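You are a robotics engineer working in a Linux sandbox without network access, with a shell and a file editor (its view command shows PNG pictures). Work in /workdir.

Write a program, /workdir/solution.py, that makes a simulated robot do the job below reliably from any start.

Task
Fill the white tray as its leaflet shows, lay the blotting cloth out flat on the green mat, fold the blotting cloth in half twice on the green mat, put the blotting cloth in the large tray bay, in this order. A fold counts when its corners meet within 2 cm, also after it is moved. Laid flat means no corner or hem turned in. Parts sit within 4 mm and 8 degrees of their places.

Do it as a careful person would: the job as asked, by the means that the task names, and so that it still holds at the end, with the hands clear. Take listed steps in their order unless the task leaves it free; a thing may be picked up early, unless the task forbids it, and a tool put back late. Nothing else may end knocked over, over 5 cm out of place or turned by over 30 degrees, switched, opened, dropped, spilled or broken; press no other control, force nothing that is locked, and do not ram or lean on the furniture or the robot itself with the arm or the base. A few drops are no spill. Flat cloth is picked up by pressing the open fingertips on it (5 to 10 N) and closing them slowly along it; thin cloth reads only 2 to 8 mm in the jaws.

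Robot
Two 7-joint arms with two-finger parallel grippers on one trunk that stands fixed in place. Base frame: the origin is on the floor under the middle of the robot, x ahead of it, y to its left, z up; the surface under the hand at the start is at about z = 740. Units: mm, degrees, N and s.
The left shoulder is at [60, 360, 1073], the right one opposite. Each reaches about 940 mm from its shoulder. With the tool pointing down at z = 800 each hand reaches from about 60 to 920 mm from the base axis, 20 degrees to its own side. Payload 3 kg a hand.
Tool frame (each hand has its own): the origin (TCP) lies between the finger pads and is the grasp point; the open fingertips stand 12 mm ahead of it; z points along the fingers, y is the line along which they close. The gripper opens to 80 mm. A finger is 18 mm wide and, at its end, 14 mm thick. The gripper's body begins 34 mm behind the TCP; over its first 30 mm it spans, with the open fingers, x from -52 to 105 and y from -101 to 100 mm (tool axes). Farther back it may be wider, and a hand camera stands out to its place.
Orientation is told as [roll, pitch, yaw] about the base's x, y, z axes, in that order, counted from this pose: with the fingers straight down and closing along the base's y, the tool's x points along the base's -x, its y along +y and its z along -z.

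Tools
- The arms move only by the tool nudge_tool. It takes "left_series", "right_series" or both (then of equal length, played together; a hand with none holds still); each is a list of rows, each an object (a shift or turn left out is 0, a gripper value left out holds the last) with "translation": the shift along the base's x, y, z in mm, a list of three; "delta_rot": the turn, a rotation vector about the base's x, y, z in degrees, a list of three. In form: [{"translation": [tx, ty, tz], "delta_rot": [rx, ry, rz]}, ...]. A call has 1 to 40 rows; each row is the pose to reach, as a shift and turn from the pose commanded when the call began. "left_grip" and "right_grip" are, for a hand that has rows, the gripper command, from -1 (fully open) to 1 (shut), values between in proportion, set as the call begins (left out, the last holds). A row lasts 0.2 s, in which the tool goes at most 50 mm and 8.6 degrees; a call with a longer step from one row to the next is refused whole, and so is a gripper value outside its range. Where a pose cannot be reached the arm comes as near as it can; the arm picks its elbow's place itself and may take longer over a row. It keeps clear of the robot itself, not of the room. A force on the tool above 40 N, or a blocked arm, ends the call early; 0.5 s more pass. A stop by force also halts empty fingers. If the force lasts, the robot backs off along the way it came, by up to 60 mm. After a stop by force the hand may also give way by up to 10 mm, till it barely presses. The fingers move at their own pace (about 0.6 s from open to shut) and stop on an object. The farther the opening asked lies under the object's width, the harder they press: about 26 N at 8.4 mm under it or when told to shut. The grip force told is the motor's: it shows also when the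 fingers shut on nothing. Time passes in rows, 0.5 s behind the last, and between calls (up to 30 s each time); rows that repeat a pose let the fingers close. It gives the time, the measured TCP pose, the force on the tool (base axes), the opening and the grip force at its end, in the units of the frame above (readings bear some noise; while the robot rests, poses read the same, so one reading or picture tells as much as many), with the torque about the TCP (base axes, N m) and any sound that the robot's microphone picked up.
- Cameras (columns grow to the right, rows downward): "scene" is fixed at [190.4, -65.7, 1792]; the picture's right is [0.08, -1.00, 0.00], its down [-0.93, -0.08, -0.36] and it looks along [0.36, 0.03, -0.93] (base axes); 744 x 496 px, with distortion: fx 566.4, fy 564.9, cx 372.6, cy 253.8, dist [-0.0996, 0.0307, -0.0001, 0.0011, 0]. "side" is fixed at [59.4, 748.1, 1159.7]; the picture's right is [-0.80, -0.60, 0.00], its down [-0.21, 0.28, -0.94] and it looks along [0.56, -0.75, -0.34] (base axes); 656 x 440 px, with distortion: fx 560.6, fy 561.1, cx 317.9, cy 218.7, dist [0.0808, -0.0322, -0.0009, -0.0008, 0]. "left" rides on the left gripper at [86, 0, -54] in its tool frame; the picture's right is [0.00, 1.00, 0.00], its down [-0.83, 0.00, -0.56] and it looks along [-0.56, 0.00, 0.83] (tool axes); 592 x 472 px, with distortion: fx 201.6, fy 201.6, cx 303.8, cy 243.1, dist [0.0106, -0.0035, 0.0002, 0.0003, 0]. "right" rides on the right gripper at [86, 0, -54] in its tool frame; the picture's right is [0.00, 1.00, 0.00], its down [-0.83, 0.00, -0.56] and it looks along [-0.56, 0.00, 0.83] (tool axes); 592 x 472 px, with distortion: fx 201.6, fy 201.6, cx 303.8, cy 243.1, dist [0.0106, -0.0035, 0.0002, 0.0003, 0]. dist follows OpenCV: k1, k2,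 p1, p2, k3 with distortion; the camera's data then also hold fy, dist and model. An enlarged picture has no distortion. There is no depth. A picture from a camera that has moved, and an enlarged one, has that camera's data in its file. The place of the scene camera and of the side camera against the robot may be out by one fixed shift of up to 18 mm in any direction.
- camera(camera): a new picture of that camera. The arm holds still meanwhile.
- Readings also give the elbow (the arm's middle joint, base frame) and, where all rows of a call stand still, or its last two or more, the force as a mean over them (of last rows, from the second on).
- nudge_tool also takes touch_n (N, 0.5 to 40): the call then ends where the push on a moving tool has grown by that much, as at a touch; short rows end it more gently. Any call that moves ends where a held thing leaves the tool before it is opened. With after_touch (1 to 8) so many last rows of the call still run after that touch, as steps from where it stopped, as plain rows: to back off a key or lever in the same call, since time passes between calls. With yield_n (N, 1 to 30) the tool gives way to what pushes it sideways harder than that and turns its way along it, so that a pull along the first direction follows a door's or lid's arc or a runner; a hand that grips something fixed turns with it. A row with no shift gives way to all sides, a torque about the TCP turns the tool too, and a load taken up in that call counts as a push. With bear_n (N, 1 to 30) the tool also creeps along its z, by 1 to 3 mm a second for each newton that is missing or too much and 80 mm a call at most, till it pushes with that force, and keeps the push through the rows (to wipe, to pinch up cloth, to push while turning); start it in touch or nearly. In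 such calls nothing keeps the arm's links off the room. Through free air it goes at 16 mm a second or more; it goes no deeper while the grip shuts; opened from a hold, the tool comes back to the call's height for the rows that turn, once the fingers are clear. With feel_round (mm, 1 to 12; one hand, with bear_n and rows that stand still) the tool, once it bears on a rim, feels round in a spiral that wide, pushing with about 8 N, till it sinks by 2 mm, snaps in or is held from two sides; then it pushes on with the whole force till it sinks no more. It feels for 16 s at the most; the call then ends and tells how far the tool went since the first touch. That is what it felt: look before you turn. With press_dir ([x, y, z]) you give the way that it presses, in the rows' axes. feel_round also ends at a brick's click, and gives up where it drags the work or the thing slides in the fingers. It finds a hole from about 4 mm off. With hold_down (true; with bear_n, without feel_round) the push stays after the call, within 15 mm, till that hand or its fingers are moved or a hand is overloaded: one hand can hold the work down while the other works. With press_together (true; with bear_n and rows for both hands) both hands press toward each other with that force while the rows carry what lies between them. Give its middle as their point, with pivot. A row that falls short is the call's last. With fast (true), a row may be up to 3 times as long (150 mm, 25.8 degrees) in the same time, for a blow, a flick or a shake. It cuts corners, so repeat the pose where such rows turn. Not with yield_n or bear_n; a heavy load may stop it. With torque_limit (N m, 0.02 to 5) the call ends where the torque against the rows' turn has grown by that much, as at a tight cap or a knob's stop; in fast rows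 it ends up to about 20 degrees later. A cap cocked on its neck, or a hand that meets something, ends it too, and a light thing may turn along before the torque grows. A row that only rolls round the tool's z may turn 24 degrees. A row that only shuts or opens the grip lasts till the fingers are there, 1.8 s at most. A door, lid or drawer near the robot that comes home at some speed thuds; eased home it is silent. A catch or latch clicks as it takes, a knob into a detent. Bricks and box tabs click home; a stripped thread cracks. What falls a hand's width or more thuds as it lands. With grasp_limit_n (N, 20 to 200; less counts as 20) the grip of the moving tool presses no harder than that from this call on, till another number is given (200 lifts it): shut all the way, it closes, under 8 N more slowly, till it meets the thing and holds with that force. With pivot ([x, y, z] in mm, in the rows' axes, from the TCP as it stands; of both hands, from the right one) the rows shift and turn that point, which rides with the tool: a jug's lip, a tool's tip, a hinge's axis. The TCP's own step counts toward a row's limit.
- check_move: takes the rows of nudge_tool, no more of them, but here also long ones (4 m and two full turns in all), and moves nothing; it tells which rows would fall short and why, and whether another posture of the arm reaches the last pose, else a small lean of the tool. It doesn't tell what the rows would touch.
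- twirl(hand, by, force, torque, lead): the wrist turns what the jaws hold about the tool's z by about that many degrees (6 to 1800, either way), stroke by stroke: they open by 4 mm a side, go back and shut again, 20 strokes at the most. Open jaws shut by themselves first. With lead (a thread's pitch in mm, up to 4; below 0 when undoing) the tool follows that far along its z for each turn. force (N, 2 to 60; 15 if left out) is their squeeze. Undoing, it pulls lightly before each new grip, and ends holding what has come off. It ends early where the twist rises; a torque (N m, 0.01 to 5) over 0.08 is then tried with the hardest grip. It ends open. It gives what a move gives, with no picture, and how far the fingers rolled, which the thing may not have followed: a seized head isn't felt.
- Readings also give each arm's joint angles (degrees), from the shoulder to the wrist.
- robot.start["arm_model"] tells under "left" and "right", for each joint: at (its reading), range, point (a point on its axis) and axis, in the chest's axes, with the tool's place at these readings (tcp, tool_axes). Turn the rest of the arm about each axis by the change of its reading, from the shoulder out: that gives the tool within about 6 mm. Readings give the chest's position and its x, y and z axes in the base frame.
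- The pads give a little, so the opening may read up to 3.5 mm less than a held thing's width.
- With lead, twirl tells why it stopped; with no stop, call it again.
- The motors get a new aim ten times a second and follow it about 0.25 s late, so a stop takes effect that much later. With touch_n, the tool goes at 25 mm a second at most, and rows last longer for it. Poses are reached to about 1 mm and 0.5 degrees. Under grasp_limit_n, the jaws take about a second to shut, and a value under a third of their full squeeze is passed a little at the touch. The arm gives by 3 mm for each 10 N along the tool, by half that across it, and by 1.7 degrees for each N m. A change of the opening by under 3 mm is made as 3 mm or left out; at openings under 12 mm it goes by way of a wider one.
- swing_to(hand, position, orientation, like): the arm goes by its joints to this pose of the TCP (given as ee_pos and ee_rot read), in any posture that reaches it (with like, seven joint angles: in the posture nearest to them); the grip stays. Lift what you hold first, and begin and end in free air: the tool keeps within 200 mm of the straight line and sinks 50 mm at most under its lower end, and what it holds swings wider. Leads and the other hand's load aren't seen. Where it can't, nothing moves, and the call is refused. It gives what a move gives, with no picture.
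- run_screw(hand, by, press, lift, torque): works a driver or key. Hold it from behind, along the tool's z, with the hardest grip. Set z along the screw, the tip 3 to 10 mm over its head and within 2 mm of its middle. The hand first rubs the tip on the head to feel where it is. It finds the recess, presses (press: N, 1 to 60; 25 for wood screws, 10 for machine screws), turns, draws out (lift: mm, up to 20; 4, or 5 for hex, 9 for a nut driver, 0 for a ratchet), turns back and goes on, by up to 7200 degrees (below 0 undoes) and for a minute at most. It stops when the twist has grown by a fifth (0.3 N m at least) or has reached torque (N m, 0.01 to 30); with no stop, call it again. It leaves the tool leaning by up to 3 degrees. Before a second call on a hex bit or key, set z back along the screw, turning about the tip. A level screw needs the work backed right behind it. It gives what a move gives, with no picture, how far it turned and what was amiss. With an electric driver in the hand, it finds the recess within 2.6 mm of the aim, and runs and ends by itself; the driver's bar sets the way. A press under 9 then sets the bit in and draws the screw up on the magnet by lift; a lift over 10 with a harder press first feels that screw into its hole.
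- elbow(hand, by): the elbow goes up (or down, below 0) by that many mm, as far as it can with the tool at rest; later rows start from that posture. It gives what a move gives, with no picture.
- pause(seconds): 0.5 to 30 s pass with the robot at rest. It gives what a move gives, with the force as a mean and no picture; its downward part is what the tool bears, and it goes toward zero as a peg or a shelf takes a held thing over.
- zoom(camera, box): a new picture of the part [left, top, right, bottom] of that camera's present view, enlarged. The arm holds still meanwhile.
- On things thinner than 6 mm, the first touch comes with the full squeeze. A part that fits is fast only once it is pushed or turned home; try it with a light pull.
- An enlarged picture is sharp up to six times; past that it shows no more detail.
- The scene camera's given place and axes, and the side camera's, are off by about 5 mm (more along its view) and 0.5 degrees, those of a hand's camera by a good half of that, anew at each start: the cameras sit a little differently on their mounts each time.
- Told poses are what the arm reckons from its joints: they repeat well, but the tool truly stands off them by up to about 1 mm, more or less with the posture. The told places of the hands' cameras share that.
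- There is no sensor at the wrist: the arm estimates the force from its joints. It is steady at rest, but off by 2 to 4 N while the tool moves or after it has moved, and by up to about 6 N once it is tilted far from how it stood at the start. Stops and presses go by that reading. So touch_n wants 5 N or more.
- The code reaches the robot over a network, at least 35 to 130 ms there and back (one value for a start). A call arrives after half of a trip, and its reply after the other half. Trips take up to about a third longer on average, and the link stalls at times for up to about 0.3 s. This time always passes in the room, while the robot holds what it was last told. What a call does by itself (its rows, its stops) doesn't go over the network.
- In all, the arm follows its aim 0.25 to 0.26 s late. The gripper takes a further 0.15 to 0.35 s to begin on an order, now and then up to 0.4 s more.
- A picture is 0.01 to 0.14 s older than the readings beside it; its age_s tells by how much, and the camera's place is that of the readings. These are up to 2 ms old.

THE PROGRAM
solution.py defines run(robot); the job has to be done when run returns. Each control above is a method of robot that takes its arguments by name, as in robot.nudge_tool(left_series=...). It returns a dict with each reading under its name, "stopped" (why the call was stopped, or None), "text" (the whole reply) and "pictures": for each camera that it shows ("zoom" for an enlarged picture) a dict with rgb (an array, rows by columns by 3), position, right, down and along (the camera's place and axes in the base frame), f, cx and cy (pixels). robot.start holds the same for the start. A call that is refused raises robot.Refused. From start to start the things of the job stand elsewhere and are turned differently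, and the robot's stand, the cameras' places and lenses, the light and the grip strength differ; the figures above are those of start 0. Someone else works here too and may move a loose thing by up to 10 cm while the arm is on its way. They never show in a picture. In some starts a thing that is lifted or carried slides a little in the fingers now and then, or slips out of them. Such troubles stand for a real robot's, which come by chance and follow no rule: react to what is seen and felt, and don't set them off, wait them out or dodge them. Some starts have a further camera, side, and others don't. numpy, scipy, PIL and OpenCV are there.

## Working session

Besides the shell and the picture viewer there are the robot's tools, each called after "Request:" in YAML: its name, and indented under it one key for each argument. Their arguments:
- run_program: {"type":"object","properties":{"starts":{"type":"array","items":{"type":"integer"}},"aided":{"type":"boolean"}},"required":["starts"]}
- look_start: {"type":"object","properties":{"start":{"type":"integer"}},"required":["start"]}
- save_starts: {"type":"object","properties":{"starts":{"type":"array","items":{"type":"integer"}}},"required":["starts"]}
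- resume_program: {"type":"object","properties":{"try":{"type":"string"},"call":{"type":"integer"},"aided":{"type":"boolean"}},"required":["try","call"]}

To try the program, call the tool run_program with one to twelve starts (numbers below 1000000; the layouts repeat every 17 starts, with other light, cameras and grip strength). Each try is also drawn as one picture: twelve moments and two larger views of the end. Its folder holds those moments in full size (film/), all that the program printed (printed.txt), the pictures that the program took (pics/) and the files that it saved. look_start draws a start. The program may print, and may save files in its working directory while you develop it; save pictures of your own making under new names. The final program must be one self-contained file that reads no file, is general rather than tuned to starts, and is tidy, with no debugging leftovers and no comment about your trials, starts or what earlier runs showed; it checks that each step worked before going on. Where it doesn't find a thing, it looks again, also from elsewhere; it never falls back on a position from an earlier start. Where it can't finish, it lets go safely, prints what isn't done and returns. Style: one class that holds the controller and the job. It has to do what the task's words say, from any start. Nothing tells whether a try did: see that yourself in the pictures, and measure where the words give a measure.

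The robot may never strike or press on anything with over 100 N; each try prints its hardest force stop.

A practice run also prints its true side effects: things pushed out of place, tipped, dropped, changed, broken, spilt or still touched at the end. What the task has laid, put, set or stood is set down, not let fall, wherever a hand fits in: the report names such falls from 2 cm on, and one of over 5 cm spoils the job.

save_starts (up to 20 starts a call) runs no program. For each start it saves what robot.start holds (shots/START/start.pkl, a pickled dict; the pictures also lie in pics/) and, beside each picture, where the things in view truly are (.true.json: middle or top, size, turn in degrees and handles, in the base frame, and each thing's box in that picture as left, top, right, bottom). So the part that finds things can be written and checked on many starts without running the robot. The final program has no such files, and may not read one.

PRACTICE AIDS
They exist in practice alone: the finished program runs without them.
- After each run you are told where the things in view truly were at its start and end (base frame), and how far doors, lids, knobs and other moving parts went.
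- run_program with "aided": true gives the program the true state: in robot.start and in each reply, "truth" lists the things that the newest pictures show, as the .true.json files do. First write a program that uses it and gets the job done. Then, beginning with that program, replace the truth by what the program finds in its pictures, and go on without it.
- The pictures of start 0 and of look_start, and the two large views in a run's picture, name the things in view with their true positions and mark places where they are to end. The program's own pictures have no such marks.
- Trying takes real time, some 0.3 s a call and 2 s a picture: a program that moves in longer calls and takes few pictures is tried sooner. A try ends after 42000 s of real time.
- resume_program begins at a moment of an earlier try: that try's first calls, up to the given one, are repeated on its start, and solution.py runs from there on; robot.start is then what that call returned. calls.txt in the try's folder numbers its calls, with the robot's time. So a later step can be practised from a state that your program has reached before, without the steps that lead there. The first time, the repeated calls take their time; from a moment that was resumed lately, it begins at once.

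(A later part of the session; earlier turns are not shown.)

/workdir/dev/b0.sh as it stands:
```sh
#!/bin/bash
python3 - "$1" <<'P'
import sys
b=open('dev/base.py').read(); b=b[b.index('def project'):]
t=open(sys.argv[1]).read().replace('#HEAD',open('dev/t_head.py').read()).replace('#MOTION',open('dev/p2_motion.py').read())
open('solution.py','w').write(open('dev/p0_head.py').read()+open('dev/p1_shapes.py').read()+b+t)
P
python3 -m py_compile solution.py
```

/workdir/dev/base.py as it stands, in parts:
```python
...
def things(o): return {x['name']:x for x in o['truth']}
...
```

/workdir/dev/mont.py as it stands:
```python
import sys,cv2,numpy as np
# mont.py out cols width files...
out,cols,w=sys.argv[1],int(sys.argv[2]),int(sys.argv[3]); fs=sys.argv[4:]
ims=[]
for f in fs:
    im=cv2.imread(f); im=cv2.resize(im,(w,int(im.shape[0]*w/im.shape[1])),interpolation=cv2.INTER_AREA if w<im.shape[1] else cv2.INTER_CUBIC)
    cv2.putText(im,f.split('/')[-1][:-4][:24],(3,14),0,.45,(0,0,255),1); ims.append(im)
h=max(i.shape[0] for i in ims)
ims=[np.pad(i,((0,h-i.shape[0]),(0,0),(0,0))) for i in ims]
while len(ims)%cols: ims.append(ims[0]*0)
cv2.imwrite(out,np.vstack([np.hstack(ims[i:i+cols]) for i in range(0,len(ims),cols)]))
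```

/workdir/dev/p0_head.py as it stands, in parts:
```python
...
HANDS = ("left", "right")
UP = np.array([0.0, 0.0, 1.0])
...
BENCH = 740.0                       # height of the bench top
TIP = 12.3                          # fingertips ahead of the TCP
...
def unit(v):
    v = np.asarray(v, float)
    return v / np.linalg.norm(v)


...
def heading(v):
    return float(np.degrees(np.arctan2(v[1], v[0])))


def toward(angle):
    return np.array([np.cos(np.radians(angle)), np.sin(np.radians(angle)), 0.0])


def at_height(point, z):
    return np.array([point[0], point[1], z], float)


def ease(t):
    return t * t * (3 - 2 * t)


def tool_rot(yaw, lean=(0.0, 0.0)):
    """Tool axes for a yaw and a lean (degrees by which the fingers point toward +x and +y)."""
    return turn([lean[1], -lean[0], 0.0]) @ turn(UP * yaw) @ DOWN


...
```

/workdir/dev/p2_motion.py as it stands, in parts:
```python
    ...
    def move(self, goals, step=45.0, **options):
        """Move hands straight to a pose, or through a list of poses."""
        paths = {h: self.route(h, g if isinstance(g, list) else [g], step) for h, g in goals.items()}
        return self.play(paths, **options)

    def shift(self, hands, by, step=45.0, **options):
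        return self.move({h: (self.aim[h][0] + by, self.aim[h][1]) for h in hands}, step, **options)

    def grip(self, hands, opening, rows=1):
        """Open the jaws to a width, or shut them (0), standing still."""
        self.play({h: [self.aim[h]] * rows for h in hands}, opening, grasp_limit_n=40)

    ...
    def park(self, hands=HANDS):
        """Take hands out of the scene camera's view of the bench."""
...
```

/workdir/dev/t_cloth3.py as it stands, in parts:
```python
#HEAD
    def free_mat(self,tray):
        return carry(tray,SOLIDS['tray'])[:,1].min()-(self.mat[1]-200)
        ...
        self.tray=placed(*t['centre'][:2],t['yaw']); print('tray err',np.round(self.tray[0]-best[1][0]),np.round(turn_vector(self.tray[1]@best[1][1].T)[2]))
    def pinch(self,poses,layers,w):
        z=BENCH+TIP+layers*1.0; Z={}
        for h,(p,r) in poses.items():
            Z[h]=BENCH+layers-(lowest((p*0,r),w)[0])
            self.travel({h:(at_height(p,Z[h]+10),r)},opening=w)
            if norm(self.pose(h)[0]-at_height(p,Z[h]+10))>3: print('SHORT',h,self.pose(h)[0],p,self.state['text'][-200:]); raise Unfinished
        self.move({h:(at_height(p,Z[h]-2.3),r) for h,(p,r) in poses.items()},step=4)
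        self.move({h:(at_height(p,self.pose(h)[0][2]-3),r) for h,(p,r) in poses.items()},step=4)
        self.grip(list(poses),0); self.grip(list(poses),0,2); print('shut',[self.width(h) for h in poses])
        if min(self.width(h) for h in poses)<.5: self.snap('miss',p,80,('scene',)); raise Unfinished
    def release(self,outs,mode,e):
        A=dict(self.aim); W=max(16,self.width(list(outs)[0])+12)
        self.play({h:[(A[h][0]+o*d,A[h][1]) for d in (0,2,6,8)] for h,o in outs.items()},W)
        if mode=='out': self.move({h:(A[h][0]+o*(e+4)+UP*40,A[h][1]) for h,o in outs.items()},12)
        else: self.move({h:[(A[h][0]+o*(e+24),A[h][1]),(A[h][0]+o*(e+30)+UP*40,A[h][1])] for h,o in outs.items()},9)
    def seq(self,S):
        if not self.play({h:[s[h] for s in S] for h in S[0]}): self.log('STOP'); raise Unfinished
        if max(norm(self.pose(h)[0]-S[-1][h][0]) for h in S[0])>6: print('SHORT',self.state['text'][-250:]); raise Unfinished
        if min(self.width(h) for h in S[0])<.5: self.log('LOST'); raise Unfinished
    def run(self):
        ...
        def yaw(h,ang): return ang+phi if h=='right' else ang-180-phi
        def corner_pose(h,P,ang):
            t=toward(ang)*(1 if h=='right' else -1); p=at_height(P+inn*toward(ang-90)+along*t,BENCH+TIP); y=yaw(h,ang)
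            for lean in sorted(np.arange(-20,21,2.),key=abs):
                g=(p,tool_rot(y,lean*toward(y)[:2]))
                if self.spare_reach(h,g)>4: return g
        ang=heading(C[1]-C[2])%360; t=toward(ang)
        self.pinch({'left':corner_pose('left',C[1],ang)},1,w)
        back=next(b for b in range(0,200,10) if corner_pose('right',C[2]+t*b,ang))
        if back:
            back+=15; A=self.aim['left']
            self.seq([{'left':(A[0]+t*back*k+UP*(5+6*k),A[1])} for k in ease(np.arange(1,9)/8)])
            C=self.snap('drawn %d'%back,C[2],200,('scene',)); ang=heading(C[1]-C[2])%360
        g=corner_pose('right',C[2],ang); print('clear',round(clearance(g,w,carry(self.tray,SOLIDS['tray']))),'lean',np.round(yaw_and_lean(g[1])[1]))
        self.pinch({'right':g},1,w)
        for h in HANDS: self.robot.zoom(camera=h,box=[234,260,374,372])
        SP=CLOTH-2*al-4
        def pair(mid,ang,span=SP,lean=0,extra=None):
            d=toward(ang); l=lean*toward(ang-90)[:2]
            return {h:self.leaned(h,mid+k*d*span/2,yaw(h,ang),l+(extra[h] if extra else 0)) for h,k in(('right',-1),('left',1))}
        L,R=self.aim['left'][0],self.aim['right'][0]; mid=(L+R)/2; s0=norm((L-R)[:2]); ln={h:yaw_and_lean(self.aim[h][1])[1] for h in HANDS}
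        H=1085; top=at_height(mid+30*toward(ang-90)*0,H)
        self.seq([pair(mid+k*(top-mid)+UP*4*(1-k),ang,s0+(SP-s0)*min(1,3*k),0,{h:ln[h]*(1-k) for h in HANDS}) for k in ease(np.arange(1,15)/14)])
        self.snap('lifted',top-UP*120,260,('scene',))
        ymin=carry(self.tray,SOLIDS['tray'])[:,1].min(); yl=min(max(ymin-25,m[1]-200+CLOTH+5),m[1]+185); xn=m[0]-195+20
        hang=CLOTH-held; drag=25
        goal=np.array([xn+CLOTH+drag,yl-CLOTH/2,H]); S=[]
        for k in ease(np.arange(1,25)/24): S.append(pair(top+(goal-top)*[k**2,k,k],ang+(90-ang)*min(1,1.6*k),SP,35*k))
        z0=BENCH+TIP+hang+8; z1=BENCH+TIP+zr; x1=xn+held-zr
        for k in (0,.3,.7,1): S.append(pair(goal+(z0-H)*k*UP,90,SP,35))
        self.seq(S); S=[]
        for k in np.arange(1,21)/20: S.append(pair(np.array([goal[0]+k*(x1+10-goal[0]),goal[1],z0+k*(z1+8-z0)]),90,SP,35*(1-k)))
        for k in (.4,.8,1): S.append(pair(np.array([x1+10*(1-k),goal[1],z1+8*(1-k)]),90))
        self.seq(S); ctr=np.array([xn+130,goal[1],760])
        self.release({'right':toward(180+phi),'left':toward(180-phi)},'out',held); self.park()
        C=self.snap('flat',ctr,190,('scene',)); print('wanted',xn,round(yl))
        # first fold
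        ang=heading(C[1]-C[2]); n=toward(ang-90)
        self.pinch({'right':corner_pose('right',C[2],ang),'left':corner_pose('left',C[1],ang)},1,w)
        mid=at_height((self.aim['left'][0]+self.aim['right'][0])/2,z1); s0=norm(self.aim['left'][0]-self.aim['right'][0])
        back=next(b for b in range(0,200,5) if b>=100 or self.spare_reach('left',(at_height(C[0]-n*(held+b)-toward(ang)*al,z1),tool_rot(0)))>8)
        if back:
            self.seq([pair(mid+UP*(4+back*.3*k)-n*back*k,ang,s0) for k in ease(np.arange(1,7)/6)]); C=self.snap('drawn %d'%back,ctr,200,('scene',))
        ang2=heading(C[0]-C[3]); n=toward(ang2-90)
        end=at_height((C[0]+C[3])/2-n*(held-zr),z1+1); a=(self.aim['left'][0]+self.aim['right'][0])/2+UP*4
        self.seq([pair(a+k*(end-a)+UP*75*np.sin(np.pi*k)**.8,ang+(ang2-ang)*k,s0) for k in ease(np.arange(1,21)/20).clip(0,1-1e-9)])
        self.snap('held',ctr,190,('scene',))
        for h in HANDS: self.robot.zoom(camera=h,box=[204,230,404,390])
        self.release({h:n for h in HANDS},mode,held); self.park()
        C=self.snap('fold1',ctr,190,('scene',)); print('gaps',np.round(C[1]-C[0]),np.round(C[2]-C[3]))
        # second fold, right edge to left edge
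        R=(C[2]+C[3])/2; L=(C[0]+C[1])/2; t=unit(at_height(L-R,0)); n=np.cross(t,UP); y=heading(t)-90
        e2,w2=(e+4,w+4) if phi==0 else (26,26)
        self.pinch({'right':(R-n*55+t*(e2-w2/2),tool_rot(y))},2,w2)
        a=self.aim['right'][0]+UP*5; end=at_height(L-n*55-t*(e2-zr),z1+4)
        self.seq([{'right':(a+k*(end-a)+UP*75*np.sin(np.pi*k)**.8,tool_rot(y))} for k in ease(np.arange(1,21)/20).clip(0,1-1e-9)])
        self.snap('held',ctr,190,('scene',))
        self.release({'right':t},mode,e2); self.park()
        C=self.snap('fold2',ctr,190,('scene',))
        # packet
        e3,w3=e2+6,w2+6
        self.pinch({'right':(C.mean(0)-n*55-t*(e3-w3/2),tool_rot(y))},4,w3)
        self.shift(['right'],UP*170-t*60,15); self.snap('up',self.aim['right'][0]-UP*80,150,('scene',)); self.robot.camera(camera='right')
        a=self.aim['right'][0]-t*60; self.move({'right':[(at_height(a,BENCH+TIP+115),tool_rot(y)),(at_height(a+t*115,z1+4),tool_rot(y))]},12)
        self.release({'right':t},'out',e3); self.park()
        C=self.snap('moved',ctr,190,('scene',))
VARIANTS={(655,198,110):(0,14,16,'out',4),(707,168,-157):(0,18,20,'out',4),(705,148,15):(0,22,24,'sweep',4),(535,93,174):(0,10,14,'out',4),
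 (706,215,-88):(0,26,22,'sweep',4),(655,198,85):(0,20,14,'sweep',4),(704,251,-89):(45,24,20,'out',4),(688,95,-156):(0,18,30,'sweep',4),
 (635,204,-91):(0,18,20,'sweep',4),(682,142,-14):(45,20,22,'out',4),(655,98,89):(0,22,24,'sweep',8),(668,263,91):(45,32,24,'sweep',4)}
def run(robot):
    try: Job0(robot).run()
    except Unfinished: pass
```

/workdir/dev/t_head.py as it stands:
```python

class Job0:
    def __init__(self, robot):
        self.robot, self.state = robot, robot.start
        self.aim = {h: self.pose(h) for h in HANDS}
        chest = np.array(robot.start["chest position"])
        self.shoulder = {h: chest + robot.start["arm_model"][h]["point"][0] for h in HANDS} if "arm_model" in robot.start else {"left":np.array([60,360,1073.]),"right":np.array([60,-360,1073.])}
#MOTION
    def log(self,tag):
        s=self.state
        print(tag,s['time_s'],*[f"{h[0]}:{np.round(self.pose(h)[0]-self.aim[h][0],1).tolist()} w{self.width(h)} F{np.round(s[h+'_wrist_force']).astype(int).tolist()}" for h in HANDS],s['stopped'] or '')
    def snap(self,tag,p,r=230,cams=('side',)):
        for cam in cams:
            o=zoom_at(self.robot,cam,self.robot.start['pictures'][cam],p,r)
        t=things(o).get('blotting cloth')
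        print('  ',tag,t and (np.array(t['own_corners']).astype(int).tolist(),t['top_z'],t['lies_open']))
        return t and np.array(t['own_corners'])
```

View /tmp/a.png

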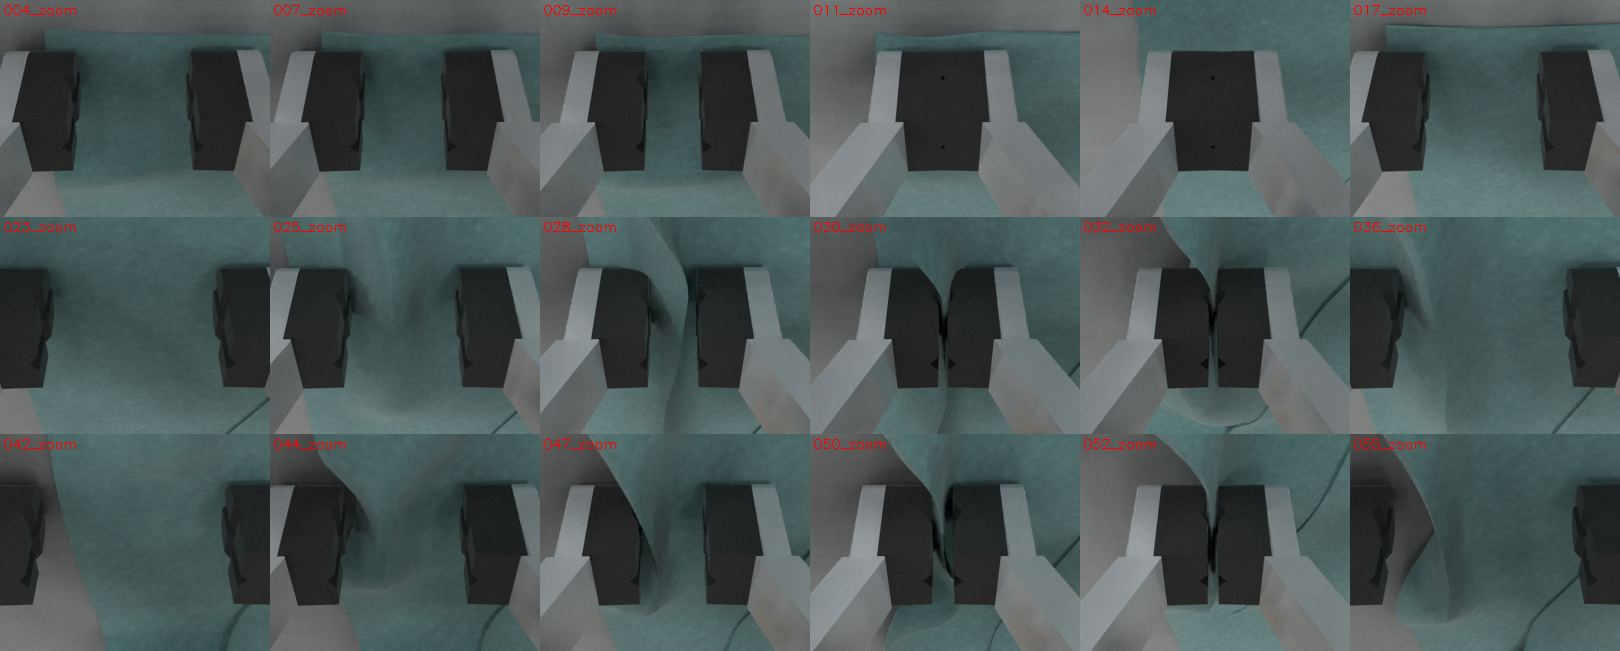

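```bash
cd /workdir
python3 - <<'P'
s=open('dev/t_cloth3.py').read()
s=s.replace("self.state['text'][-200:]","self.why()").replace("self.state['text'][-250:]","self.why()")
s=s.replace("    def free_mat(","    def why(self):\n        return [l[:300] for l in self.state['text'].split('\\n') if 'short' in l or 'stopped' in l]\n    def free_mat(")
a=s.index("    def release("); b=s.index("    def seq(")
s=s[:a]+'''    def release(self,outs,mode,e,layers=1,w=38):
        A=dict(self.aim); zc=BENCH+TIP+layers
        if mode=='flat':
            self.move({h:(at_height(A[h][0],zc-1),A[h][1]) for h in outs},4); self.grip(list(outs),w,3)
            self.move({h:[(at_height(A[h][0]+o*w/2,zc-1),A[h][1]),(at_height(A[h][0]+o*w/2,zc+40),A[h][1])] for h,o in outs.items()},8)
        else:
            z=zc+mode
            self.move({h:(at_height(A[h][0],z),A[h][1]) for h in outs},4); self.grip(list(outs),14,3)
            for k in (.5,1,1.7):
                self.move({h:(at_height(A[h][0]+o*e*k,z),A[h][1]) for h,o in outs.items()},7); self.robot.zoom(camera='right',box=[214,260,394,395])
            self.shift(list(outs),UP*40,15)
'''+s[b:]
s=s.replace("""        if back:
            back+=15; A=self.aim['left']
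            self.seq([{'left':(A[0]+t*back*k+UP*(5+6*k),A[1])} for k in ease(np.arange(1,9)/8)])
""","""        if True:
            A=self.aim['left']
            self.seq([{'left':(A[0]+t*back*k+UP*(5+8*k),tool_rot(yaw('left',ang),np.array([20,-10])*k))} for k in ease(np.arange(1,9)/8)])
""")
s=s.replace("for h in HANDS: self.robot.zoom(camera=h,box=[234,260,374,372])\n","pass\n").replace("for h in HANDS: self.robot.zoom(camera=h,box=[204,230,404,390])\n","self.robot.zoom(camera='right',box=[214,260,394,395])\n")
s=s.replace("x1=xn+held-zr","x1=xn+held-2").replace("'out',held)","'flat',held,1,w)").replace("mode,held)","mode,held,2)").replace("mode,e2)","mode,e2,4)").replace("'out',e3)","'flat',e3,4,w3)")
s=s.replace("e2,w2=(e+4,w+4) if phi==0 else (26,26)","e2,w2=e+4,w+2").replace("e3,w3=e2+6,w2+6","e3,w3=e2+4,w2+2")
a=s.index("VARIANTS={"); b=s.index("def run(robot)")
s=s[:a]+'''VARIANTS={(706,215,-88):(0,43,38,1.5,4),(655,198,85):(0,43,38,3,4),(704,251,-89):(0,40,36,0.5,4),(688,95,-156):(0,46,42,5,4),
 (635,204,-91):(0,40,40,2,4),(655,98,89):(0,43,38,-0.5,4)}
'''+s[b:]
open('dev/t_cloth3.py','w').write(s)
P
bash dev/b0.sh dev/t_cloth3.py
```

```text
(no output)
```

Request:
run_program:
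  starts: [4,5,6,7,8,10]
  aided: true

```text
start 4: the program ran to its end; ended at 28 s after 10 calls; force stops 0; side effects: bu cloth is still touched; picture: runs/012_start4/film.png
truly, at the start (base frame, mm): build-up tray middle [592.0, 47.0, 752.0], turned -88.0 degrees; welled mixing plate middle [740.0, 251.0, 747.0], turned -92.0 degrees; rinsing cup middle [810.0, 332.0, 765.0], turned -3.0 degrees; build-up brush middle [838.0, 33.0, 763.0], turned -80.0 degrees; blotting cloth middle [566.0, 302.0, 742.0], its own corners [[417.0, 328.0, 741.0], [449.0, 201.0, 741.0], [706.0, 215.0, 741.0], [655.0, 240.0, 752.0]], 59% lying open; green mat top [605.0, -255.0, 740.0], turned -90.0 degrees; large tray bay top [646.0, 49.0, 744.0], turned -88.0 degrees; incisor section middle [851.0, -186.0, 763.0], turned -90.0 degrees; molar die middle [850.0, -228.0, 760.0], turned -90.0 degrees; premolar die middle [850.0, -144.0, 760.0], turned -90.0 degrees; premolar section middle [850.0, -103.0, 762.0], turned -90.0 degrees; single molar section middle [895.0, -186.0, 762.0], turned -90.0 degrees; canine section middle [895.0, -228.0, 763.0], turned -90.0 degrees; canine die middle [895.0, -144.0, 760.0], turned -90.0 degrees; die rack middle [895.0, -165.0, 753.0], turned -90.0 degrees; double molar section middle [895.0, -102.0, 762.0], turned -90.0 degrees
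truly, at the end (base frame, mm): build-up tray middle [592.0, 47.0, 752.0], turned -88.0 degrees; welled mixing plate middle [740.0, 251.0, 747.0], turned -92.0 degrees; rinsing cup middle [810.0, 332.0, 765.0], turned -3.0 degrees; build-up brush middle [838.0, 33.0, 763.0], turned -80.0 degrees; blotting cloth middle [519.0, 277.0, 744.0], its own corners [[372.0, 311.0, 738.0], [397.0, 208.0, 741.0], [661.0, 181.0, 741.0], [606.0, 204.0, 745.0]], 58% lying open; green mat top [605.0, -255.0, 740.0], turned -90.0 degrees; large tray bay top [646.0, 49.0, 744.0], turned -88.0 degrees; wooden brush rest middle [836.0, 45.0, 752.0], turned -80.0 degrees; build-up tray leaflet middle [983.0, 172.0, 873.0], turned -89.0 degrees; premolar section middle [850.0, -103.0, 762.0], turned -90.0 degrees; double molar section middle [895.0, -102.0, 762.0], turned -90.0 degrees; premolar die middle [850.0, -144.0, 760.0], turned -90.0 degrees; canine die middle [895.0, -144.0, 760.0], turned -90.0 degrees
variant (0, 43, 38, 1.5, 4)
room (0, 0) 395
shut [2.3]
   drawn 60 ([[372, 311, 738], [397, 208, 741], [661, 182, 741], [606, 204, 745]], 768.0, 0.58)
clear 22 lean [18. -2.]
SHORT right [651.7 207.2 874.4] [651.41003196 207.06057687 752.3       ] ['right hand out of reach, approached as far as the arm can: row 34 (row 34: the arm would meet the other arm; short by 36.0 mm and 0.0 degrees)']

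start 5: the program crashed; ended at 16 s after 9 calls; force stops 2, the hardest at 61 N; side effects: bu cloth is still touched; picture: runs/012_start5/film.png
truly, at the start (base frame, mm): build-up tray middle [523.0, -11.0, 752.0], turned 85.0 degrees; welled mixing plate middle [746.0, 240.0, 747.0], turned -90.0 degrees; rinsing cup middle [715.0, 365.0, 765.0], turned -61.0 degrees; build-up brush middle [758.0, 158.0, 753.0], turned -81.0 degrees; blotting cloth middle [522.0, 296.0, 742.0], its own corners [[376.0, 333.0, 741.0], [398.0, 206.0, 741.0], [655.0, 198.0, 741.0], [606.0, 227.0, 752.0]], 59% lying open; green mat top [555.0, -255.0, 740.0], turned -90.0 degrees; large tray bay top [470.0, -6.0, 744.0], turned 85.0 degrees; premolar section middle [800.0, -103.0, 762.0], turned -90.0 degrees; premolar die middle [800.0, -144.0, 760.0], turned -90.0 degrees; build-up tray leaflet middle [894.0, 176.0, 873.0], turned -88.0 degrees; wooden brush rest middle [745.0, 77.0, 752.0], turned -90.0 degrees; incisor section middle [801.0, -186.0, 763.0], turned -90.0 degrees; molar die middle [800.0, -228.0, 760.0], turned -90.0 degrees; double molar section middle [845.0, -102.0, 762.0], turned -90.0 degrees; canine die middle [845.0, -144.0, 760.0], turned -90.0 degrees; single molar section middle [845.0, -186.0, 762.0], turned -90.0 degrees
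truly, at the end (base frame, mm): build-up tray middle [523.0, -11.0, 752.0], turned 85.0 degrees; welled mixing plate middle [746.0, 240.0, 747.0], turned -90.0 degrees; rinsing cup middle [715.0, 365.0, 765.0], turned -61.0 degrees; build-up brush middle [758.0, 158.0, 753.0], turned -81.0 degrees; blotting cloth middle [519.0, 290.0, 744.0], its own corners [[371.0, 309.0, 741.0], [406.0, 217.0, 741.0], [655.0, 198.0, 741.0], [607.0, 227.0, 753.0]], 57% lying open; green mat top [555.0, -255.0, 740.0], turned -90.0 degrees; large tray bay top [470.0, -6.0, 744.0], turned 85.0 degrees; wooden brush rest middle [745.0, 77.0, 752.0], turned -90.0 degrees
variant (0, 43, 38, 3, 4)
room (0, 0) 329
shut [1.7]
   drawn 0 ([[371, 309, 741], [406, 217, 741], [655, 198, 741], [607, 227, 753]], 772.0, 0.57)
Traceback (most recent call last):
  File "solution.py", line 472, in run
    try: Job0(robot).run()
         ~~~~~~~~~~~~~~~^^
  File "solution.py", line 416, in run
    g=corner_pose('right',C[2],ang); print('clear',round(clearance(g,w,carry(self.tray,SOLIDS['tray']))),'lean',np.round(yaw_and_lean(g[1])[1]))
                                                         ~~~~~~~~~^^^^^^^^^^^^^^^^^^^^^^^^^^^^^^^^^^^^^
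  File "solution.py", line 163, in clearance
    near = local(pose, points)
  File "solution.py", line 91, in local
    return (np.asarray(points, float) - pose[0]) @ pose[1]
                                        ~~~~^^^
TypeError: 'NoneType' object is not subscriptable

start 6: the program ran to its end; ended at 34 s after 15 calls; force stops 0; side effects: bu cloth is still touched; picture: runs/012_start6/film.png
truly, at the start (base frame, mm): build-up tray middle [590.0, 57.0, 752.0], turned -89.0 degrees; welled mixing plate middle [766.0, 308.0, 747.0], turned 26.0 degrees; rinsing cup middle [797.0, 404.0, 765.0], turned 142.0 degrees; build-up brush middle [841.0, 77.0, 744.0], turned 104.0 degrees; blotting cloth middle [576.0, 355.0, 743.0], its own corners [[433.0, 399.0, 741.0], [448.0, 271.0, 741.0], [704.0, 251.0, 741.0], [657.0, 282.0, 752.0]], 60% lying open; green mat top [605.0, -205.0, 740.0], turned -90.0 degrees; large tray bay top [644.0, 58.0, 744.0], turned -89.0 degrees; incisor section middle [851.0, -136.0, 763.0], turned -90.0 degrees; molar die middle [850.0, -178.0, 760.0], turned -90.0 degrees; premolar die middle [850.0, -94.0, 760.0], turned -90.0 degrees; premolar section middle [850.0, -52.0, 762.0], turned -90.0 degrees; single molar section middle [895.0, -136.0, 762.0], turned -90.0 degrees; canine section middle [895.0, -178.0, 763.0], turned -90.0 degrees; canine die middle [895.0, -94.0, 760.0], turned -90.0 degrees; die rack middle [895.0, -115.0, 753.0], turned -90.0 degrees; double molar section middle [895.0, -52.0, 762.0], turned -90.0 degrees
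truly, at the end (base frame, mm): build-up tray middle [590.0, 57.0, 752.0], turned -89.0 degrees; welled mixing plate middle [766.0, 308.0, 747.0], turned 26.0 degrees; rinsing cup middle [797.0, 404.0, 765.0], turned 142.0 degrees; build-up brush middle [841.0, 77.0, 744.0], turned 104.0 degrees; blotting cloth middle [452.0, 267.0, 839.0], its own corners [[342.0, 333.0, 711.0], [320.0, 303.0, 913.0], [556.0, 218.0, 930.0], [594.0, 283.0, 741.0]], 25% lying open; green mat top [605.0, -205.0, 740.0], turned -90.0 degrees; large tray bay top [644.0, 58.0, 744.0], turned -89.0 degrees; wooden brush rest middle [797.0, 80.0, 752.0], turned -76.0 degrees; build-up tray leaflet middle [959.0, 230.0, 873.0], turned -90.0 degrees; premolar section middle [850.0, -52.0, 762.0], turned -90.0 degrees
variant (0, 40, 36, 0.5, 4)
room (0, 0) 357
shut [2.0]
   drawn 140 ([[331, 384, 695], [320, 294, 736], [565, 198, 741], [518, 235, 745]], 769.0, 0.56)
clear 30 lean [0. 0.]
shut [1.8]
SHORT ['left hand out of reach, approached as far as the arm can: row 10 (row 10: the arm would meet the other arm; short by 17.0 mm and 1.0 degrees)']

start 7: the program ran to its end; ended at 92 s after 38 calls; force stops 0; side effects: bu cloth is still touched; picture: runs/012_start7/film.png
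truly, at the start (base frame, mm): build-up tray middle [591.0, -134.0, 752.0], turned -156.0 degrees; welled mixing plate middle [820.0, 153.0, 747.0], turned 34.0 degrees; rinsing cup middle [709.0, 309.0, 765.0], turned 28.0 degrees; build-up brush middle [838.0, -40.0, 763.0], turned -116.0 degrees; blotting cloth middle [555.0, 192.0, 743.0], its own corners [[409.0, 230.0, 741.0], [431.0, 101.0, 741.0], [688.0, 95.0, 741.0], [638.0, 123.0, 753.0]], 59% lying open; green mat top [605.0, -355.0, 740.0], turned -90.0 degrees; large tray bay top [614.0, -183.0, 744.0], turned -156.0 degrees; premolar die middle [850.0, -244.0, 760.0], turned -90.0 degrees; premolar section middle [850.0, -203.0, 762.0], turned -90.0 degrees; incisor section middle [851.0, -286.0, 763.0], turned -90.0 degrees; molar die middle [850.0, -328.0, 760.0], turned -90.0 degrees; canine die middle [895.0, -244.0, 760.0], turned -90.0 degrees; double molar section middle [895.0, -202.0, 762.0], turned -90.0 degrees; single molar section middle [895.0, -286.0, 762.0], turned -90.0 degrees; die rack middle [895.0, -265.0, 753.0], turned -90.0 degrees; canine section middle [895.0, -328.0, 763.0], turned -90.0 degrees
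truly, at the end (base frame, mm): build-up tray middle [590.0, -101.0, 752.0], turned -176.0 degrees; welled mixing plate middle [820.0, 153.0, 747.0], turned 34.0 degrees; rinsing cup middle [709.0, 309.0, 765.0], turned 28.0 degrees; build-up brush middle [838.0, -40.0, 763.0], turned -116.0 degrees; blotting cloth middle [565.0, -405.0, 742.0], its own corners [[672.0, -251.0, 741.0], [435.0, -280.0, 740.0], [507.0, -540.0, 740.0], [713.0, -519.0, 741.0]], 86% lying open; green mat top [605.0, -355.0, 740.0], turned -90.0 degrees; large tray bay top [595.0, -155.0, 744.0], turned -176.0 degrees; ball nut middle [685.0, -593.0, 752.0], turned -90.0 degrees; joint cover middle [752.0, -593.0, 747.0], turned -90.0 degrees; ball nut middle [685.0, -727.0, 752.0], turned -90.0 degrees; upper articulator frame middle [747.0, -660.0, 745.0], turned -90.0 degrees; joint cover middle [752.0, -727.0, 747.0], turned -90.0 degrees; articulator crossbar middle [870.0, -655.0, 745.0], turned -90.0 degrees; numbered cast base middle [890.0, -460.0, 757.0], turned -90.0 degrees; molar die middle [850.0, -328.0, 760.0], turned -90.0 degrees; incisor section middle [851.0, -286.0, 763.0], turned -90.0 degrees
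variant (0, 46, 42, 5, 4)
room (35, -20) 294
slid 14.0 l:[-0.3, -0.2, -0.1] w4.0 F[1, -2, 0] r:[0.0, 0.6, -0.2] w79.9 F[0, 1, -1] 
tray err [-1. -2.  0.] 0.0
shut [2.2]
   drawn 0 ([[404, 207, 741], [440, 113, 741], [688, 95, 741], [639, 123, 753]], 768.0, 0.57)
clear 24 lean [0. 0.]
shut [2.2]
   lifted ([[425, 130, 841], [427, 127, 1060], [695, 113, 1058], [688, 104, 837]], 1086.0, 0.11)
   flat ([[693, -267, 741], [420, -280, 741], [482, -546, 741], [708, -536, 741]], 761.0, 0.95)
wanted 430.0 -280
shut [0.0, 2.2]
   miss ([[672, -251, 741], [435, -280, 740], [507, -540, 740], [713, -519, 741]], 765.0, 0.86)

start 8: the program ran to its end; ended at 28 s after 10 calls; force stops 2, the hardest at 54 N; side effects: bu cloth is still touched; picture: runs/012_start8/film.png
truly, at the start (base frame, mm): build-up tray middle [520.0, 41.0, 752.0], turned -91.0 degrees; welled mixing plate middle [721.0, 221.0, 747.0], turned -92.0 degrees; rinsing cup middle [765.0, 334.0, 765.0], turned -135.0 degrees; build-up brush middle [799.0, 104.0, 760.0], turned -86.0 degrees; blotting cloth middle [500.0, 298.0, 742.0], its own corners [[354.0, 331.0, 741.0], [378.0, 204.0, 741.0], [635.0, 204.0, 741.0], [586.0, 232.0, 752.0]], 60% lying open; green mat top [555.0, -255.0, 740.0], turned -90.0 degrees; large tray bay top [574.0, 40.0, 744.0], turned -91.0 degrees; incisor section middle [801.0, -186.0, 763.0], turned -90.0 degrees; premolar die middle [800.0, -144.0, 760.0], turned -90.0 degrees; molar die middle [800.0, -228.0, 760.0], turned -90.0 degrees; premolar section middle [800.0, -103.0, 762.0], turned -90.0 degrees; single molar section middle [845.0, -186.0, 762.0], turned -90.0 degrees; canine die middle [845.0, -144.0, 760.0], turned -90.0 degrees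; canine section middle [845.0, -228.0, 763.0], turned -90.0 degrees; double molar section middle [845.0, -102.0, 762.0], turned -90.0 degrees; die rack middle [845.0, -165.0, 753.0], turned -90.0 degrees
truly, at the end (base frame, mm): build-up tray middle [520.0, 41.0, 752.0], turned -91.0 degrees; welled mixing plate middle [721.0, 221.0, 747.0], turned -92.0 degrees; rinsing cup middle [765.0, 334.0, 765.0], turned -135.0 degrees; build-up brush middle [799.0, 104.0, 760.0], turned -86.0 degrees; blotting cloth middle [497.0, 290.0, 744.0], its own corners [[348.0, 300.0, 741.0], [387.0, 212.0, 741.0], [636.0, 204.0, 741.0], [588.0, 232.0, 753.0]], 56% lying open; green mat top [555.0, -255.0, 740.0], turned -90.0 degrees; large tray bay top [574.0, 40.0, 744.0], turned -91.0 degrees; wooden brush rest middle [801.0, 37.0, 752.0], turned -90.0 degrees; build-up tray leaflet middle [953.0, 193.0, 873.0], turned -90.0 degrees; premolar section middle [800.0, -103.0, 762.0], turned -90.0 degrees; double molar section middle [845.0, -102.0, 762.0], turned -90.0 degrees; premolar die middle [800.0, -144.0, 760.0], turned -90.0 degrees
variant (0, 40, 40, 2, 4)
room (0, 0) 391
shut [2.1]
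   drawn 0 ([[348, 300, 741], [387, 211, 741], [636, 204, 741], [588, 232, 753]], 771.0, 0.56)
clear 29 lean [14. -0.]
SHORT right [624.1 224.9 897.4] [624.566766   224.32931775 752.3       ] ['right hand out of reach, approached as far as the arm can: row 34 (row 34: the arm would meet the other arm; short by 24.0 mm and 0.0 degrees)']

start 10: the program ran to its end; ended at 154 s after 75 calls; force stops 0; side effects: none; picture: runs/012_start10/film.png
truly, at the start (base frame, mm): build-up tray middle [529.0, -44.0, 752.0], turned 89.0 degrees; welled mixing plate middle [750.0, 101.0, 747.0], turned -105.0 degrees; rinsing cup middle [703.0, 217.0, 765.0], turned 73.0 degrees; build-up brush middle [779.0, 215.0, 744.0], turned 101.0 degrees; blotting cloth middle [522.0, 196.0, 742.0], its own corners [[376.0, 233.0, 741.0], [398.0, 106.0, 741.0], [655.0, 98.0, 741.0], [606.0, 127.0, 752.0]], 59% lying open; green mat top [555.0, -355.0, 740.0], turned -90.0 degrees; large tray bay top [475.0, -43.0, 744.0], turned 89.0 degrees; premolar section middle [800.0, -203.0, 762.0], turned -90.0 degrees; premolar die middle [800.0, -244.0, 760.0], turned -90.0 degrees; wooden brush rest middle [745.0, -23.0, 752.0], turned -90.0 degrees; incisor section middle [801.0, -286.0, 763.0], turned -90.0 degrees; molar die middle [800.0, -328.0, 760.0], turned -90.0 degrees
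truly, at the end (base frame, mm): build-up tray middle [523.0, -15.0, 752.0], turned 92.0 degrees; welled mixing plate middle [750.0, 101.0, 747.0], turned -105.0 degrees; rinsing cup middle [703.0, 217.0, 765.0], turned 73.0 degrees; build-up brush middle [779.0, 215.0, 744.0], turned 101.0 degrees; blotting cloth middle [576.0, -241.0, 754.0], its own corners [[555.0, -199.0, 740.0], [536.0, -231.0, 743.0], [537.0, -219.0, 756.0], [657.0, -215.0, 741.0]], 21% lying open; green mat top [555.0, -355.0, 740.0], turned -90.0 degrees; large tray bay top [469.0, -17.0, 744.0], turned 92.0 degrees
variant (0, 43, 38, -0.5, 4)
room (0, 0) 406
shut [2.2]
   drawn 0 ([[371, 211, 741], [407, 116, 741], [655, 98, 741], [607, 127, 753]], 768.0, 0.57)
clear 31 lean [0. 0.]
shut [2.2]
   lifted ([[394, 131, 840], [394, 129, 1060], [660, 114, 1058], [656, 100, 839]], 1085.0, 0.12)
   flat ([[652, -173, 741], [380, -173, 741], [381, -445, 741], [654, -443, 741]], 747.0, 0.98)
wanted 380.0 -174
shut [2.2, 2.2]
   held ([[633, -172, 741], [599, -172, 742], [601, -444, 742], [637, -444, 741]], 758.0, 0.46)
   fold1 ([[659, -170, 741], [625, -170, 743], [638, -444, 745], [675, -442, 741]], 755.0, 0.45)
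gaps [-34.   0.   2.] [-37.  -2.   4.]
shut [4.0]
   held ([[659, -180, 741], [622, -182, 747], [614, -238, 755], [666, -311, 746]], 772.0, 0.25)
   fold2 ([[657, -115, 741], [619, -114, 746], [612, -140, 768], [653, -245, 745]], 775.0, 0.24)
shut [8.6]
   up ([[558, -216, 742], [541, -244, 745], [554, -206, 842], [656, -255, 880]], 934.0, 0.12)
   moved ([[555, -199, 740], [536, -231, 743], [537, -219, 756], [657, -215, 741]], 790.0, 0.21)
```

```bash
cd /workdir; cat runs/012_start5/calls.txt | cut -c1-200; ls runs/012_start4/film runs/012_start10/pics | head -60 | tr '\n' ' '; python3 dev/mont.py /tmp/a.png 3 520 $(ls runs/012_start4/film/*.png | tail -1) $(ls runs/012_start6/film/*.png | tail -1) $(ls runs/012_start5/film/*.png | tail -1)
```

```text
1 3.3 s nudge_tool
2 3.4 s camera
3 6.6 s nudge_tool
4 8.4 s nudge_tool
5 9.2 s nudge_tool
6 11.2 s nudge_tool
7 11.8 s nudge_tool
8 15.9 s nudge_tool
9 15.9 s zoom
runs/012_start10/pics: 000_left.json 000_left.png 000_right.json 000_right.png 000_scene.json 000_scene.png 000_side.json 000_side.png 002_scene.json 002_scene.png 011_zoom.json 011_zoom.png 020_zoom.json 020_zoom.png 030_zoom.json 030_zoom.png 042_zoom.json 042_zoom.png 043_zoom.json 043_zoom.png 047_zoom.json 047_zoom.png 050_zoom.json 050_zoom.png 052_zoom.json 052_zoom.png 056_zoom.json 056_zoom.png 066_zoom.json 066_zoom.png 071_zoom.json 071_zoom.png 073_zoom.json 073_zoom.png 075_zoom.json 075_zoom.png 079_zoom.json 079_zoom.png 087_zoom.json 087_zoom.png 088_right.json 088_right.png 096_zoom.json 096_zoom.png  runs/012_start4/film: 00_0s.png 01_3s.png 02_3s.png 03_8s.png 04_8s.png 05_14s.png 06_14s.png 07_19s.png 08_19s.png 09_27s.png 10_27s.png 11_28s.png 
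```

View /tmp/a.png

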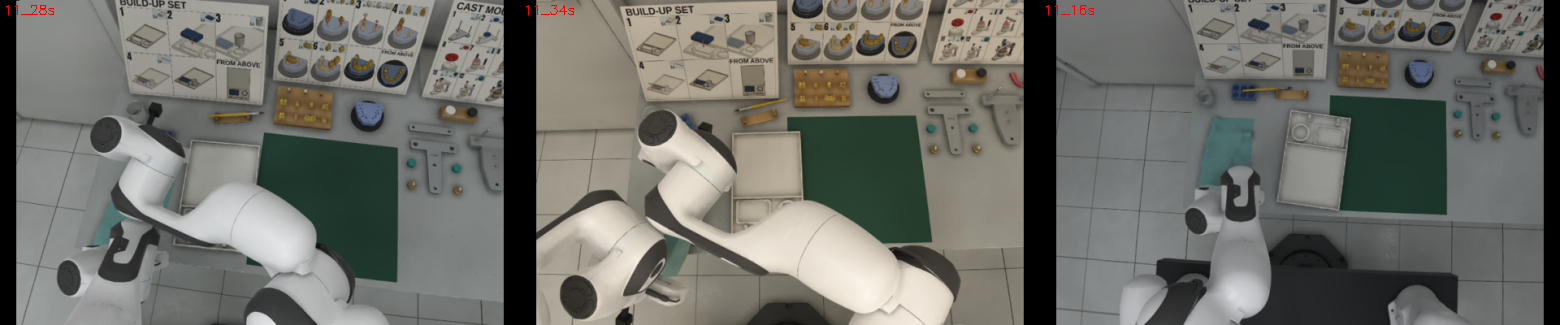

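```bash
cd /workdir
grep -n zoom runs/012_start10/calls.txt | tr '\n' ';'; P=runs/012_start10/pics; python3 dev/mont.py /tmp/a.png 4 390 $P/0{30,42,43,47,50,52,56,66}_zoom.png
```

```text
9:9 18.0 s zoom;16:16 34.4 s zoom;23:23 57.3 s zoom;31:31 78.7 s zoom;32:32 78.8 s zoom;36:36 82.7 s zoom;38:38 84.0 s zoom;40:40 85.2 s zoom;43:43 91.8 s zoom;50:50 108.7 s zoom;54:54 118.1 s zoom;56:56 119.6 s zoom;58:58 121.4 s zoom;61:61 126.5 s zoom;68:68 138.6 s zoom;75:75 153.9 s zoom;
```

View /tmp/a.png

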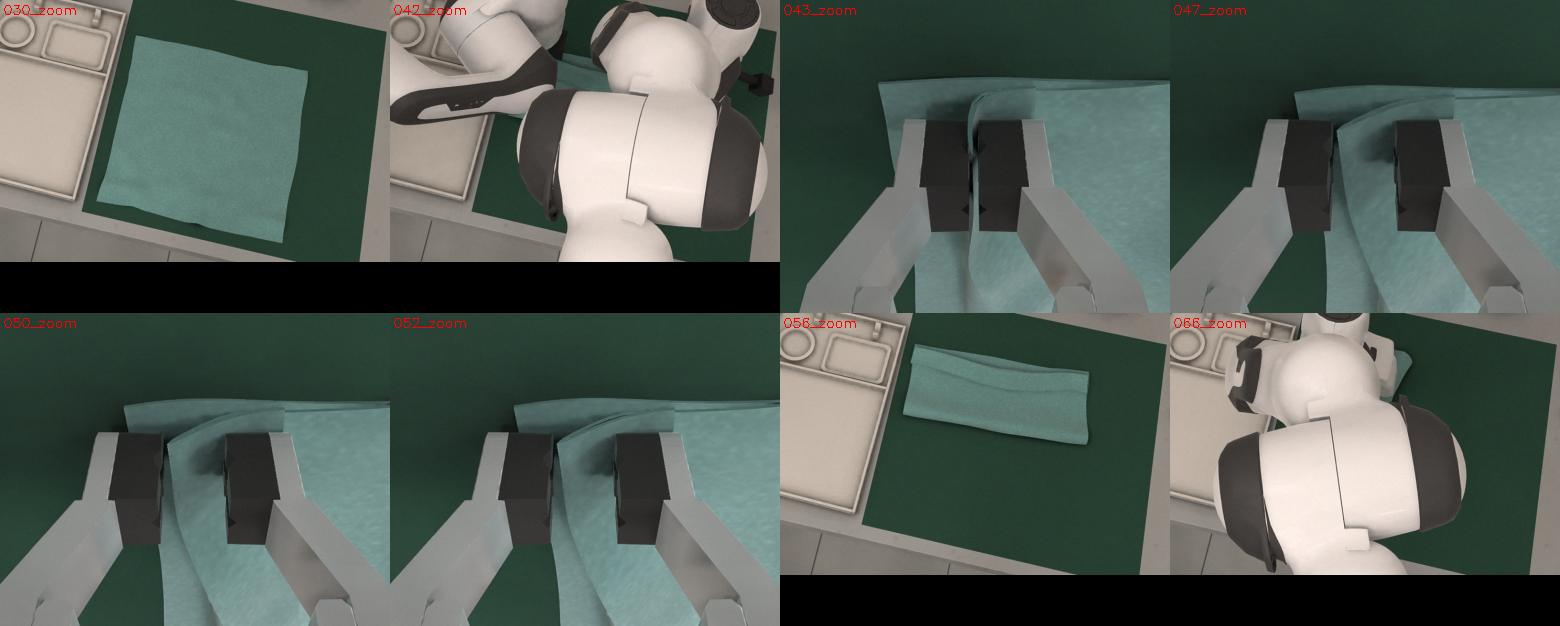

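```bash
cd /workdir && python3 - <<'P'
h=open('dev/t_head.py').read()
h=h.replace("self.robot.start['pictures'][cam]","self.cams.setdefault(cam,None) or self.cam(cam)").replace("#MOTION","        self.cams={}\n#MOTION")
s=open('dev/t_cloth3.py').read()
h+="    def cam(self,c):\n        self.cams[c]=self.robot.camera(camera=c)['pictures'][c]; return self.cams[c]\n"
h+=s[s.index("    def why("):s.index("    def free_mat(")]+s[s.index("    def pinch("):s.index("    def release(")]+s[s.index("    def seq("):s.index("    def run(")]
open('dev/t_head2.py','w').write(h)
b=open('dev/b0.sh').read().replace(".replace('#HEAD',",".replace('#HEAD2',open('dev/t_head2.py').read()).replace('#HEAD',")
open('dev/b0.sh','w').write(b)
P
cat > dev/t_fold.py <<'E'
#HEAD2
    def lay(self,hands,d,hang,layers,to=0):
        A=dict(self.aim); z=BENCH+TIP
        def P(s,zz): return {h:(at_height(A[h][0]+d*s,z+zz),A[h][1]) for h in hands}
        self.seq([P(0,6+k*(hang+12)) for k in ease(np.arange(1,11)/10)])
        self.snap('up',A[hands[0]][0],200,('side',))
        S=[P(-20*k+to*k,hang+18) for k in (.3,.7,1)]
        S+=[P(to-20+k*(hang+20),hang+18-k*(hang+8-layers)) for k in np.arange(1,15)/14]+[P(to+hang+6,6+layers),P(to+hang+10,4+layers)]
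        self.seq(S); self.robot.zoom(camera='right',box=[214,260,394,395])
        self.grip(hands,24,3); self.robot.zoom(camera='right',box=[214,260,394,395])
        self.move({h:[(self.aim[h][0]+d*18+UP*8,A[h][1]),(self.aim[h][0]+d*30+UP*45,A[h][1])] for h in hands},12); self.park()
    def run(self):
        C=np.array(things(self.robot.start)['blotting cloth']['own_corners'],float); ctr=C.mean(0); w=38
        L,R=(C[0]+C[1])/2,(C[2]+C[3])/2; t=unit(L-R); ang=heading(t); n=toward(ang-90)
        self.pinch({'right':(R+t*14,tool_rot(ang)),'left':(L-t*14,tool_rot(ang-180))},1,w)
        self.lay(list(HANDS),-n,135-w/2,2,-40)
        C=self.snap('fold1',ctr,170,('scene',)); print('gaps',np.round(C[1]-C[0]),np.round(C[2]-C[3]))
        L,R=(C[0]+C[1])/2,(C[2]+C[3])/2; t=unit(at_height(L-R,0)); ang=heading(t); n=toward(ang-90); w=40
        self.pinch({'right':((L+R)/2-n*62,tool_rot(ang-90))},2,w)
        self.lay(['right'],-t,135-w/2,4,0)
        C=self.snap('fold2',ctr,170,('scene',))
        w=44; M=C.mean(0)
        self.pinch({'right':(M-n*62-t*(130-w/2-2),tool_rot(ang-90))},4,w)
        self.lay(['right'],-t,135-w,4,-60)
        C=self.snap('moved',ctr,170,('scene',))
def run(robot):
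    try: Job0(robot).run()
    except Unfinished: pass
E
bash dev/b0.sh dev/t_fold.py
```

```text
(no output)
```

Request:
resume_program:
  try: "012_start10"
  call: 23
  aided: true

```text
start 10: the program ran to its end; ended at 124 s after 37 calls; force stops 0; side effects: bu cloth is still touched; picture: runs/013_start10/film.png
truly, at the start (base frame, mm): build-up tray middle [529.0, -44.0, 752.0], turned 89.0 degrees; welled mixing plate middle [750.0, 101.0, 747.0], turned -105.0 degrees; rinsing cup middle [703.0, 217.0, 765.0], turned 73.0 degrees; build-up brush middle [779.0, 215.0, 744.0], turned 101.0 degrees; blotting cloth middle [522.0, 196.0, 742.0], its own corners [[376.0, 233.0, 741.0], [398.0, 106.0, 741.0], [655.0, 98.0, 741.0], [606.0, 127.0, 752.0]], 59% lying open; green mat top [555.0, -355.0, 740.0], turned -90.0 degrees; large tray bay top [475.0, -43.0, 744.0], turned 89.0 degrees; premolar section middle [800.0, -203.0, 762.0], turned -90.0 degrees; premolar die middle [800.0, -244.0, 760.0], turned -90.0 degrees; wooden brush rest middle [745.0, -23.0, 752.0], turned -90.0 degrees; incisor section middle [801.0, -286.0, 763.0], turned -90.0 degrees; molar die middle [800.0, -328.0, 760.0], turned -90.0 degrees
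truly, at the end (base frame, mm): build-up tray middle [529.0, -44.0, 752.0], turned 89.0 degrees; welled mixing plate middle [750.0, 101.0, 747.0], turned -105.0 degrees; rinsing cup middle [703.0, 217.0, 765.0], turned 73.0 degrees; build-up brush middle [779.0, 215.0, 744.0], turned 101.0 degrees; blotting cloth middle [488.0, -375.0, 749.0], its own corners [[551.0, -319.0, 757.0], [445.0, -255.0, 741.0], [482.0, -433.0, 741.0], [547.0, -339.0, 745.0]], 30% lying open; green mat top [555.0, -355.0, 740.0], turned -90.0 degrees; large tray bay top [475.0, -43.0, 744.0], turned 89.0 degrees; ball nut middle [635.0, -593.0, 752.0], turned -90.0 degrees; joint cover middle [702.0, -593.0, 747.0], turned -90.0 degrees; ball nut middle [635.0, -727.0, 752.0], turned -90.0 degrees; upper articulator frame middle [697.0, -660.0, 745.0], turned -90.0 degrees; molar die middle [800.0, -328.0, 760.0], turned -90.0 degrees; incisor section middle [801.0, -286.0, 763.0], turned -90.0 degrees; numbered cast base middle [840.0, -460.0, 757.0], turned -90.0 degrees; joint cover middle [702.0, -727.0, 747.0], turned -90.0 degrees; premolar die middle [800.0, -244.0, 760.0], turned -90.0 degrees
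shut [2.2, 2.2]
   up ([[522, -172, 752], [517, -168, 751], [515, -448, 749], [516, -443, 749]], 887.0, 0.1)
   fold1 ([[551, -172, 742], [551, -167, 741], [553, -448, 741], [555, -444, 742]], 754.0, 0.5)
gaps [ 0.  5. -1.] [-2. -4. -1.]
shut [2.2]
   up ([[554, -292, 747], [496, -190, 741], [501, -423, 741], [552, -315, 751]], 885.0, 0.29)
   fold2 ([[554, -307, 755], [459, -231, 741], [480, -414, 741], [550, -325, 745]], 796.0, 0.29)
shut [0.0]
   miss ([[551, -319, 757], [445, -255, 741], [482, -433, 741], [547, -339, 745]], 785.0, 0.3)
```

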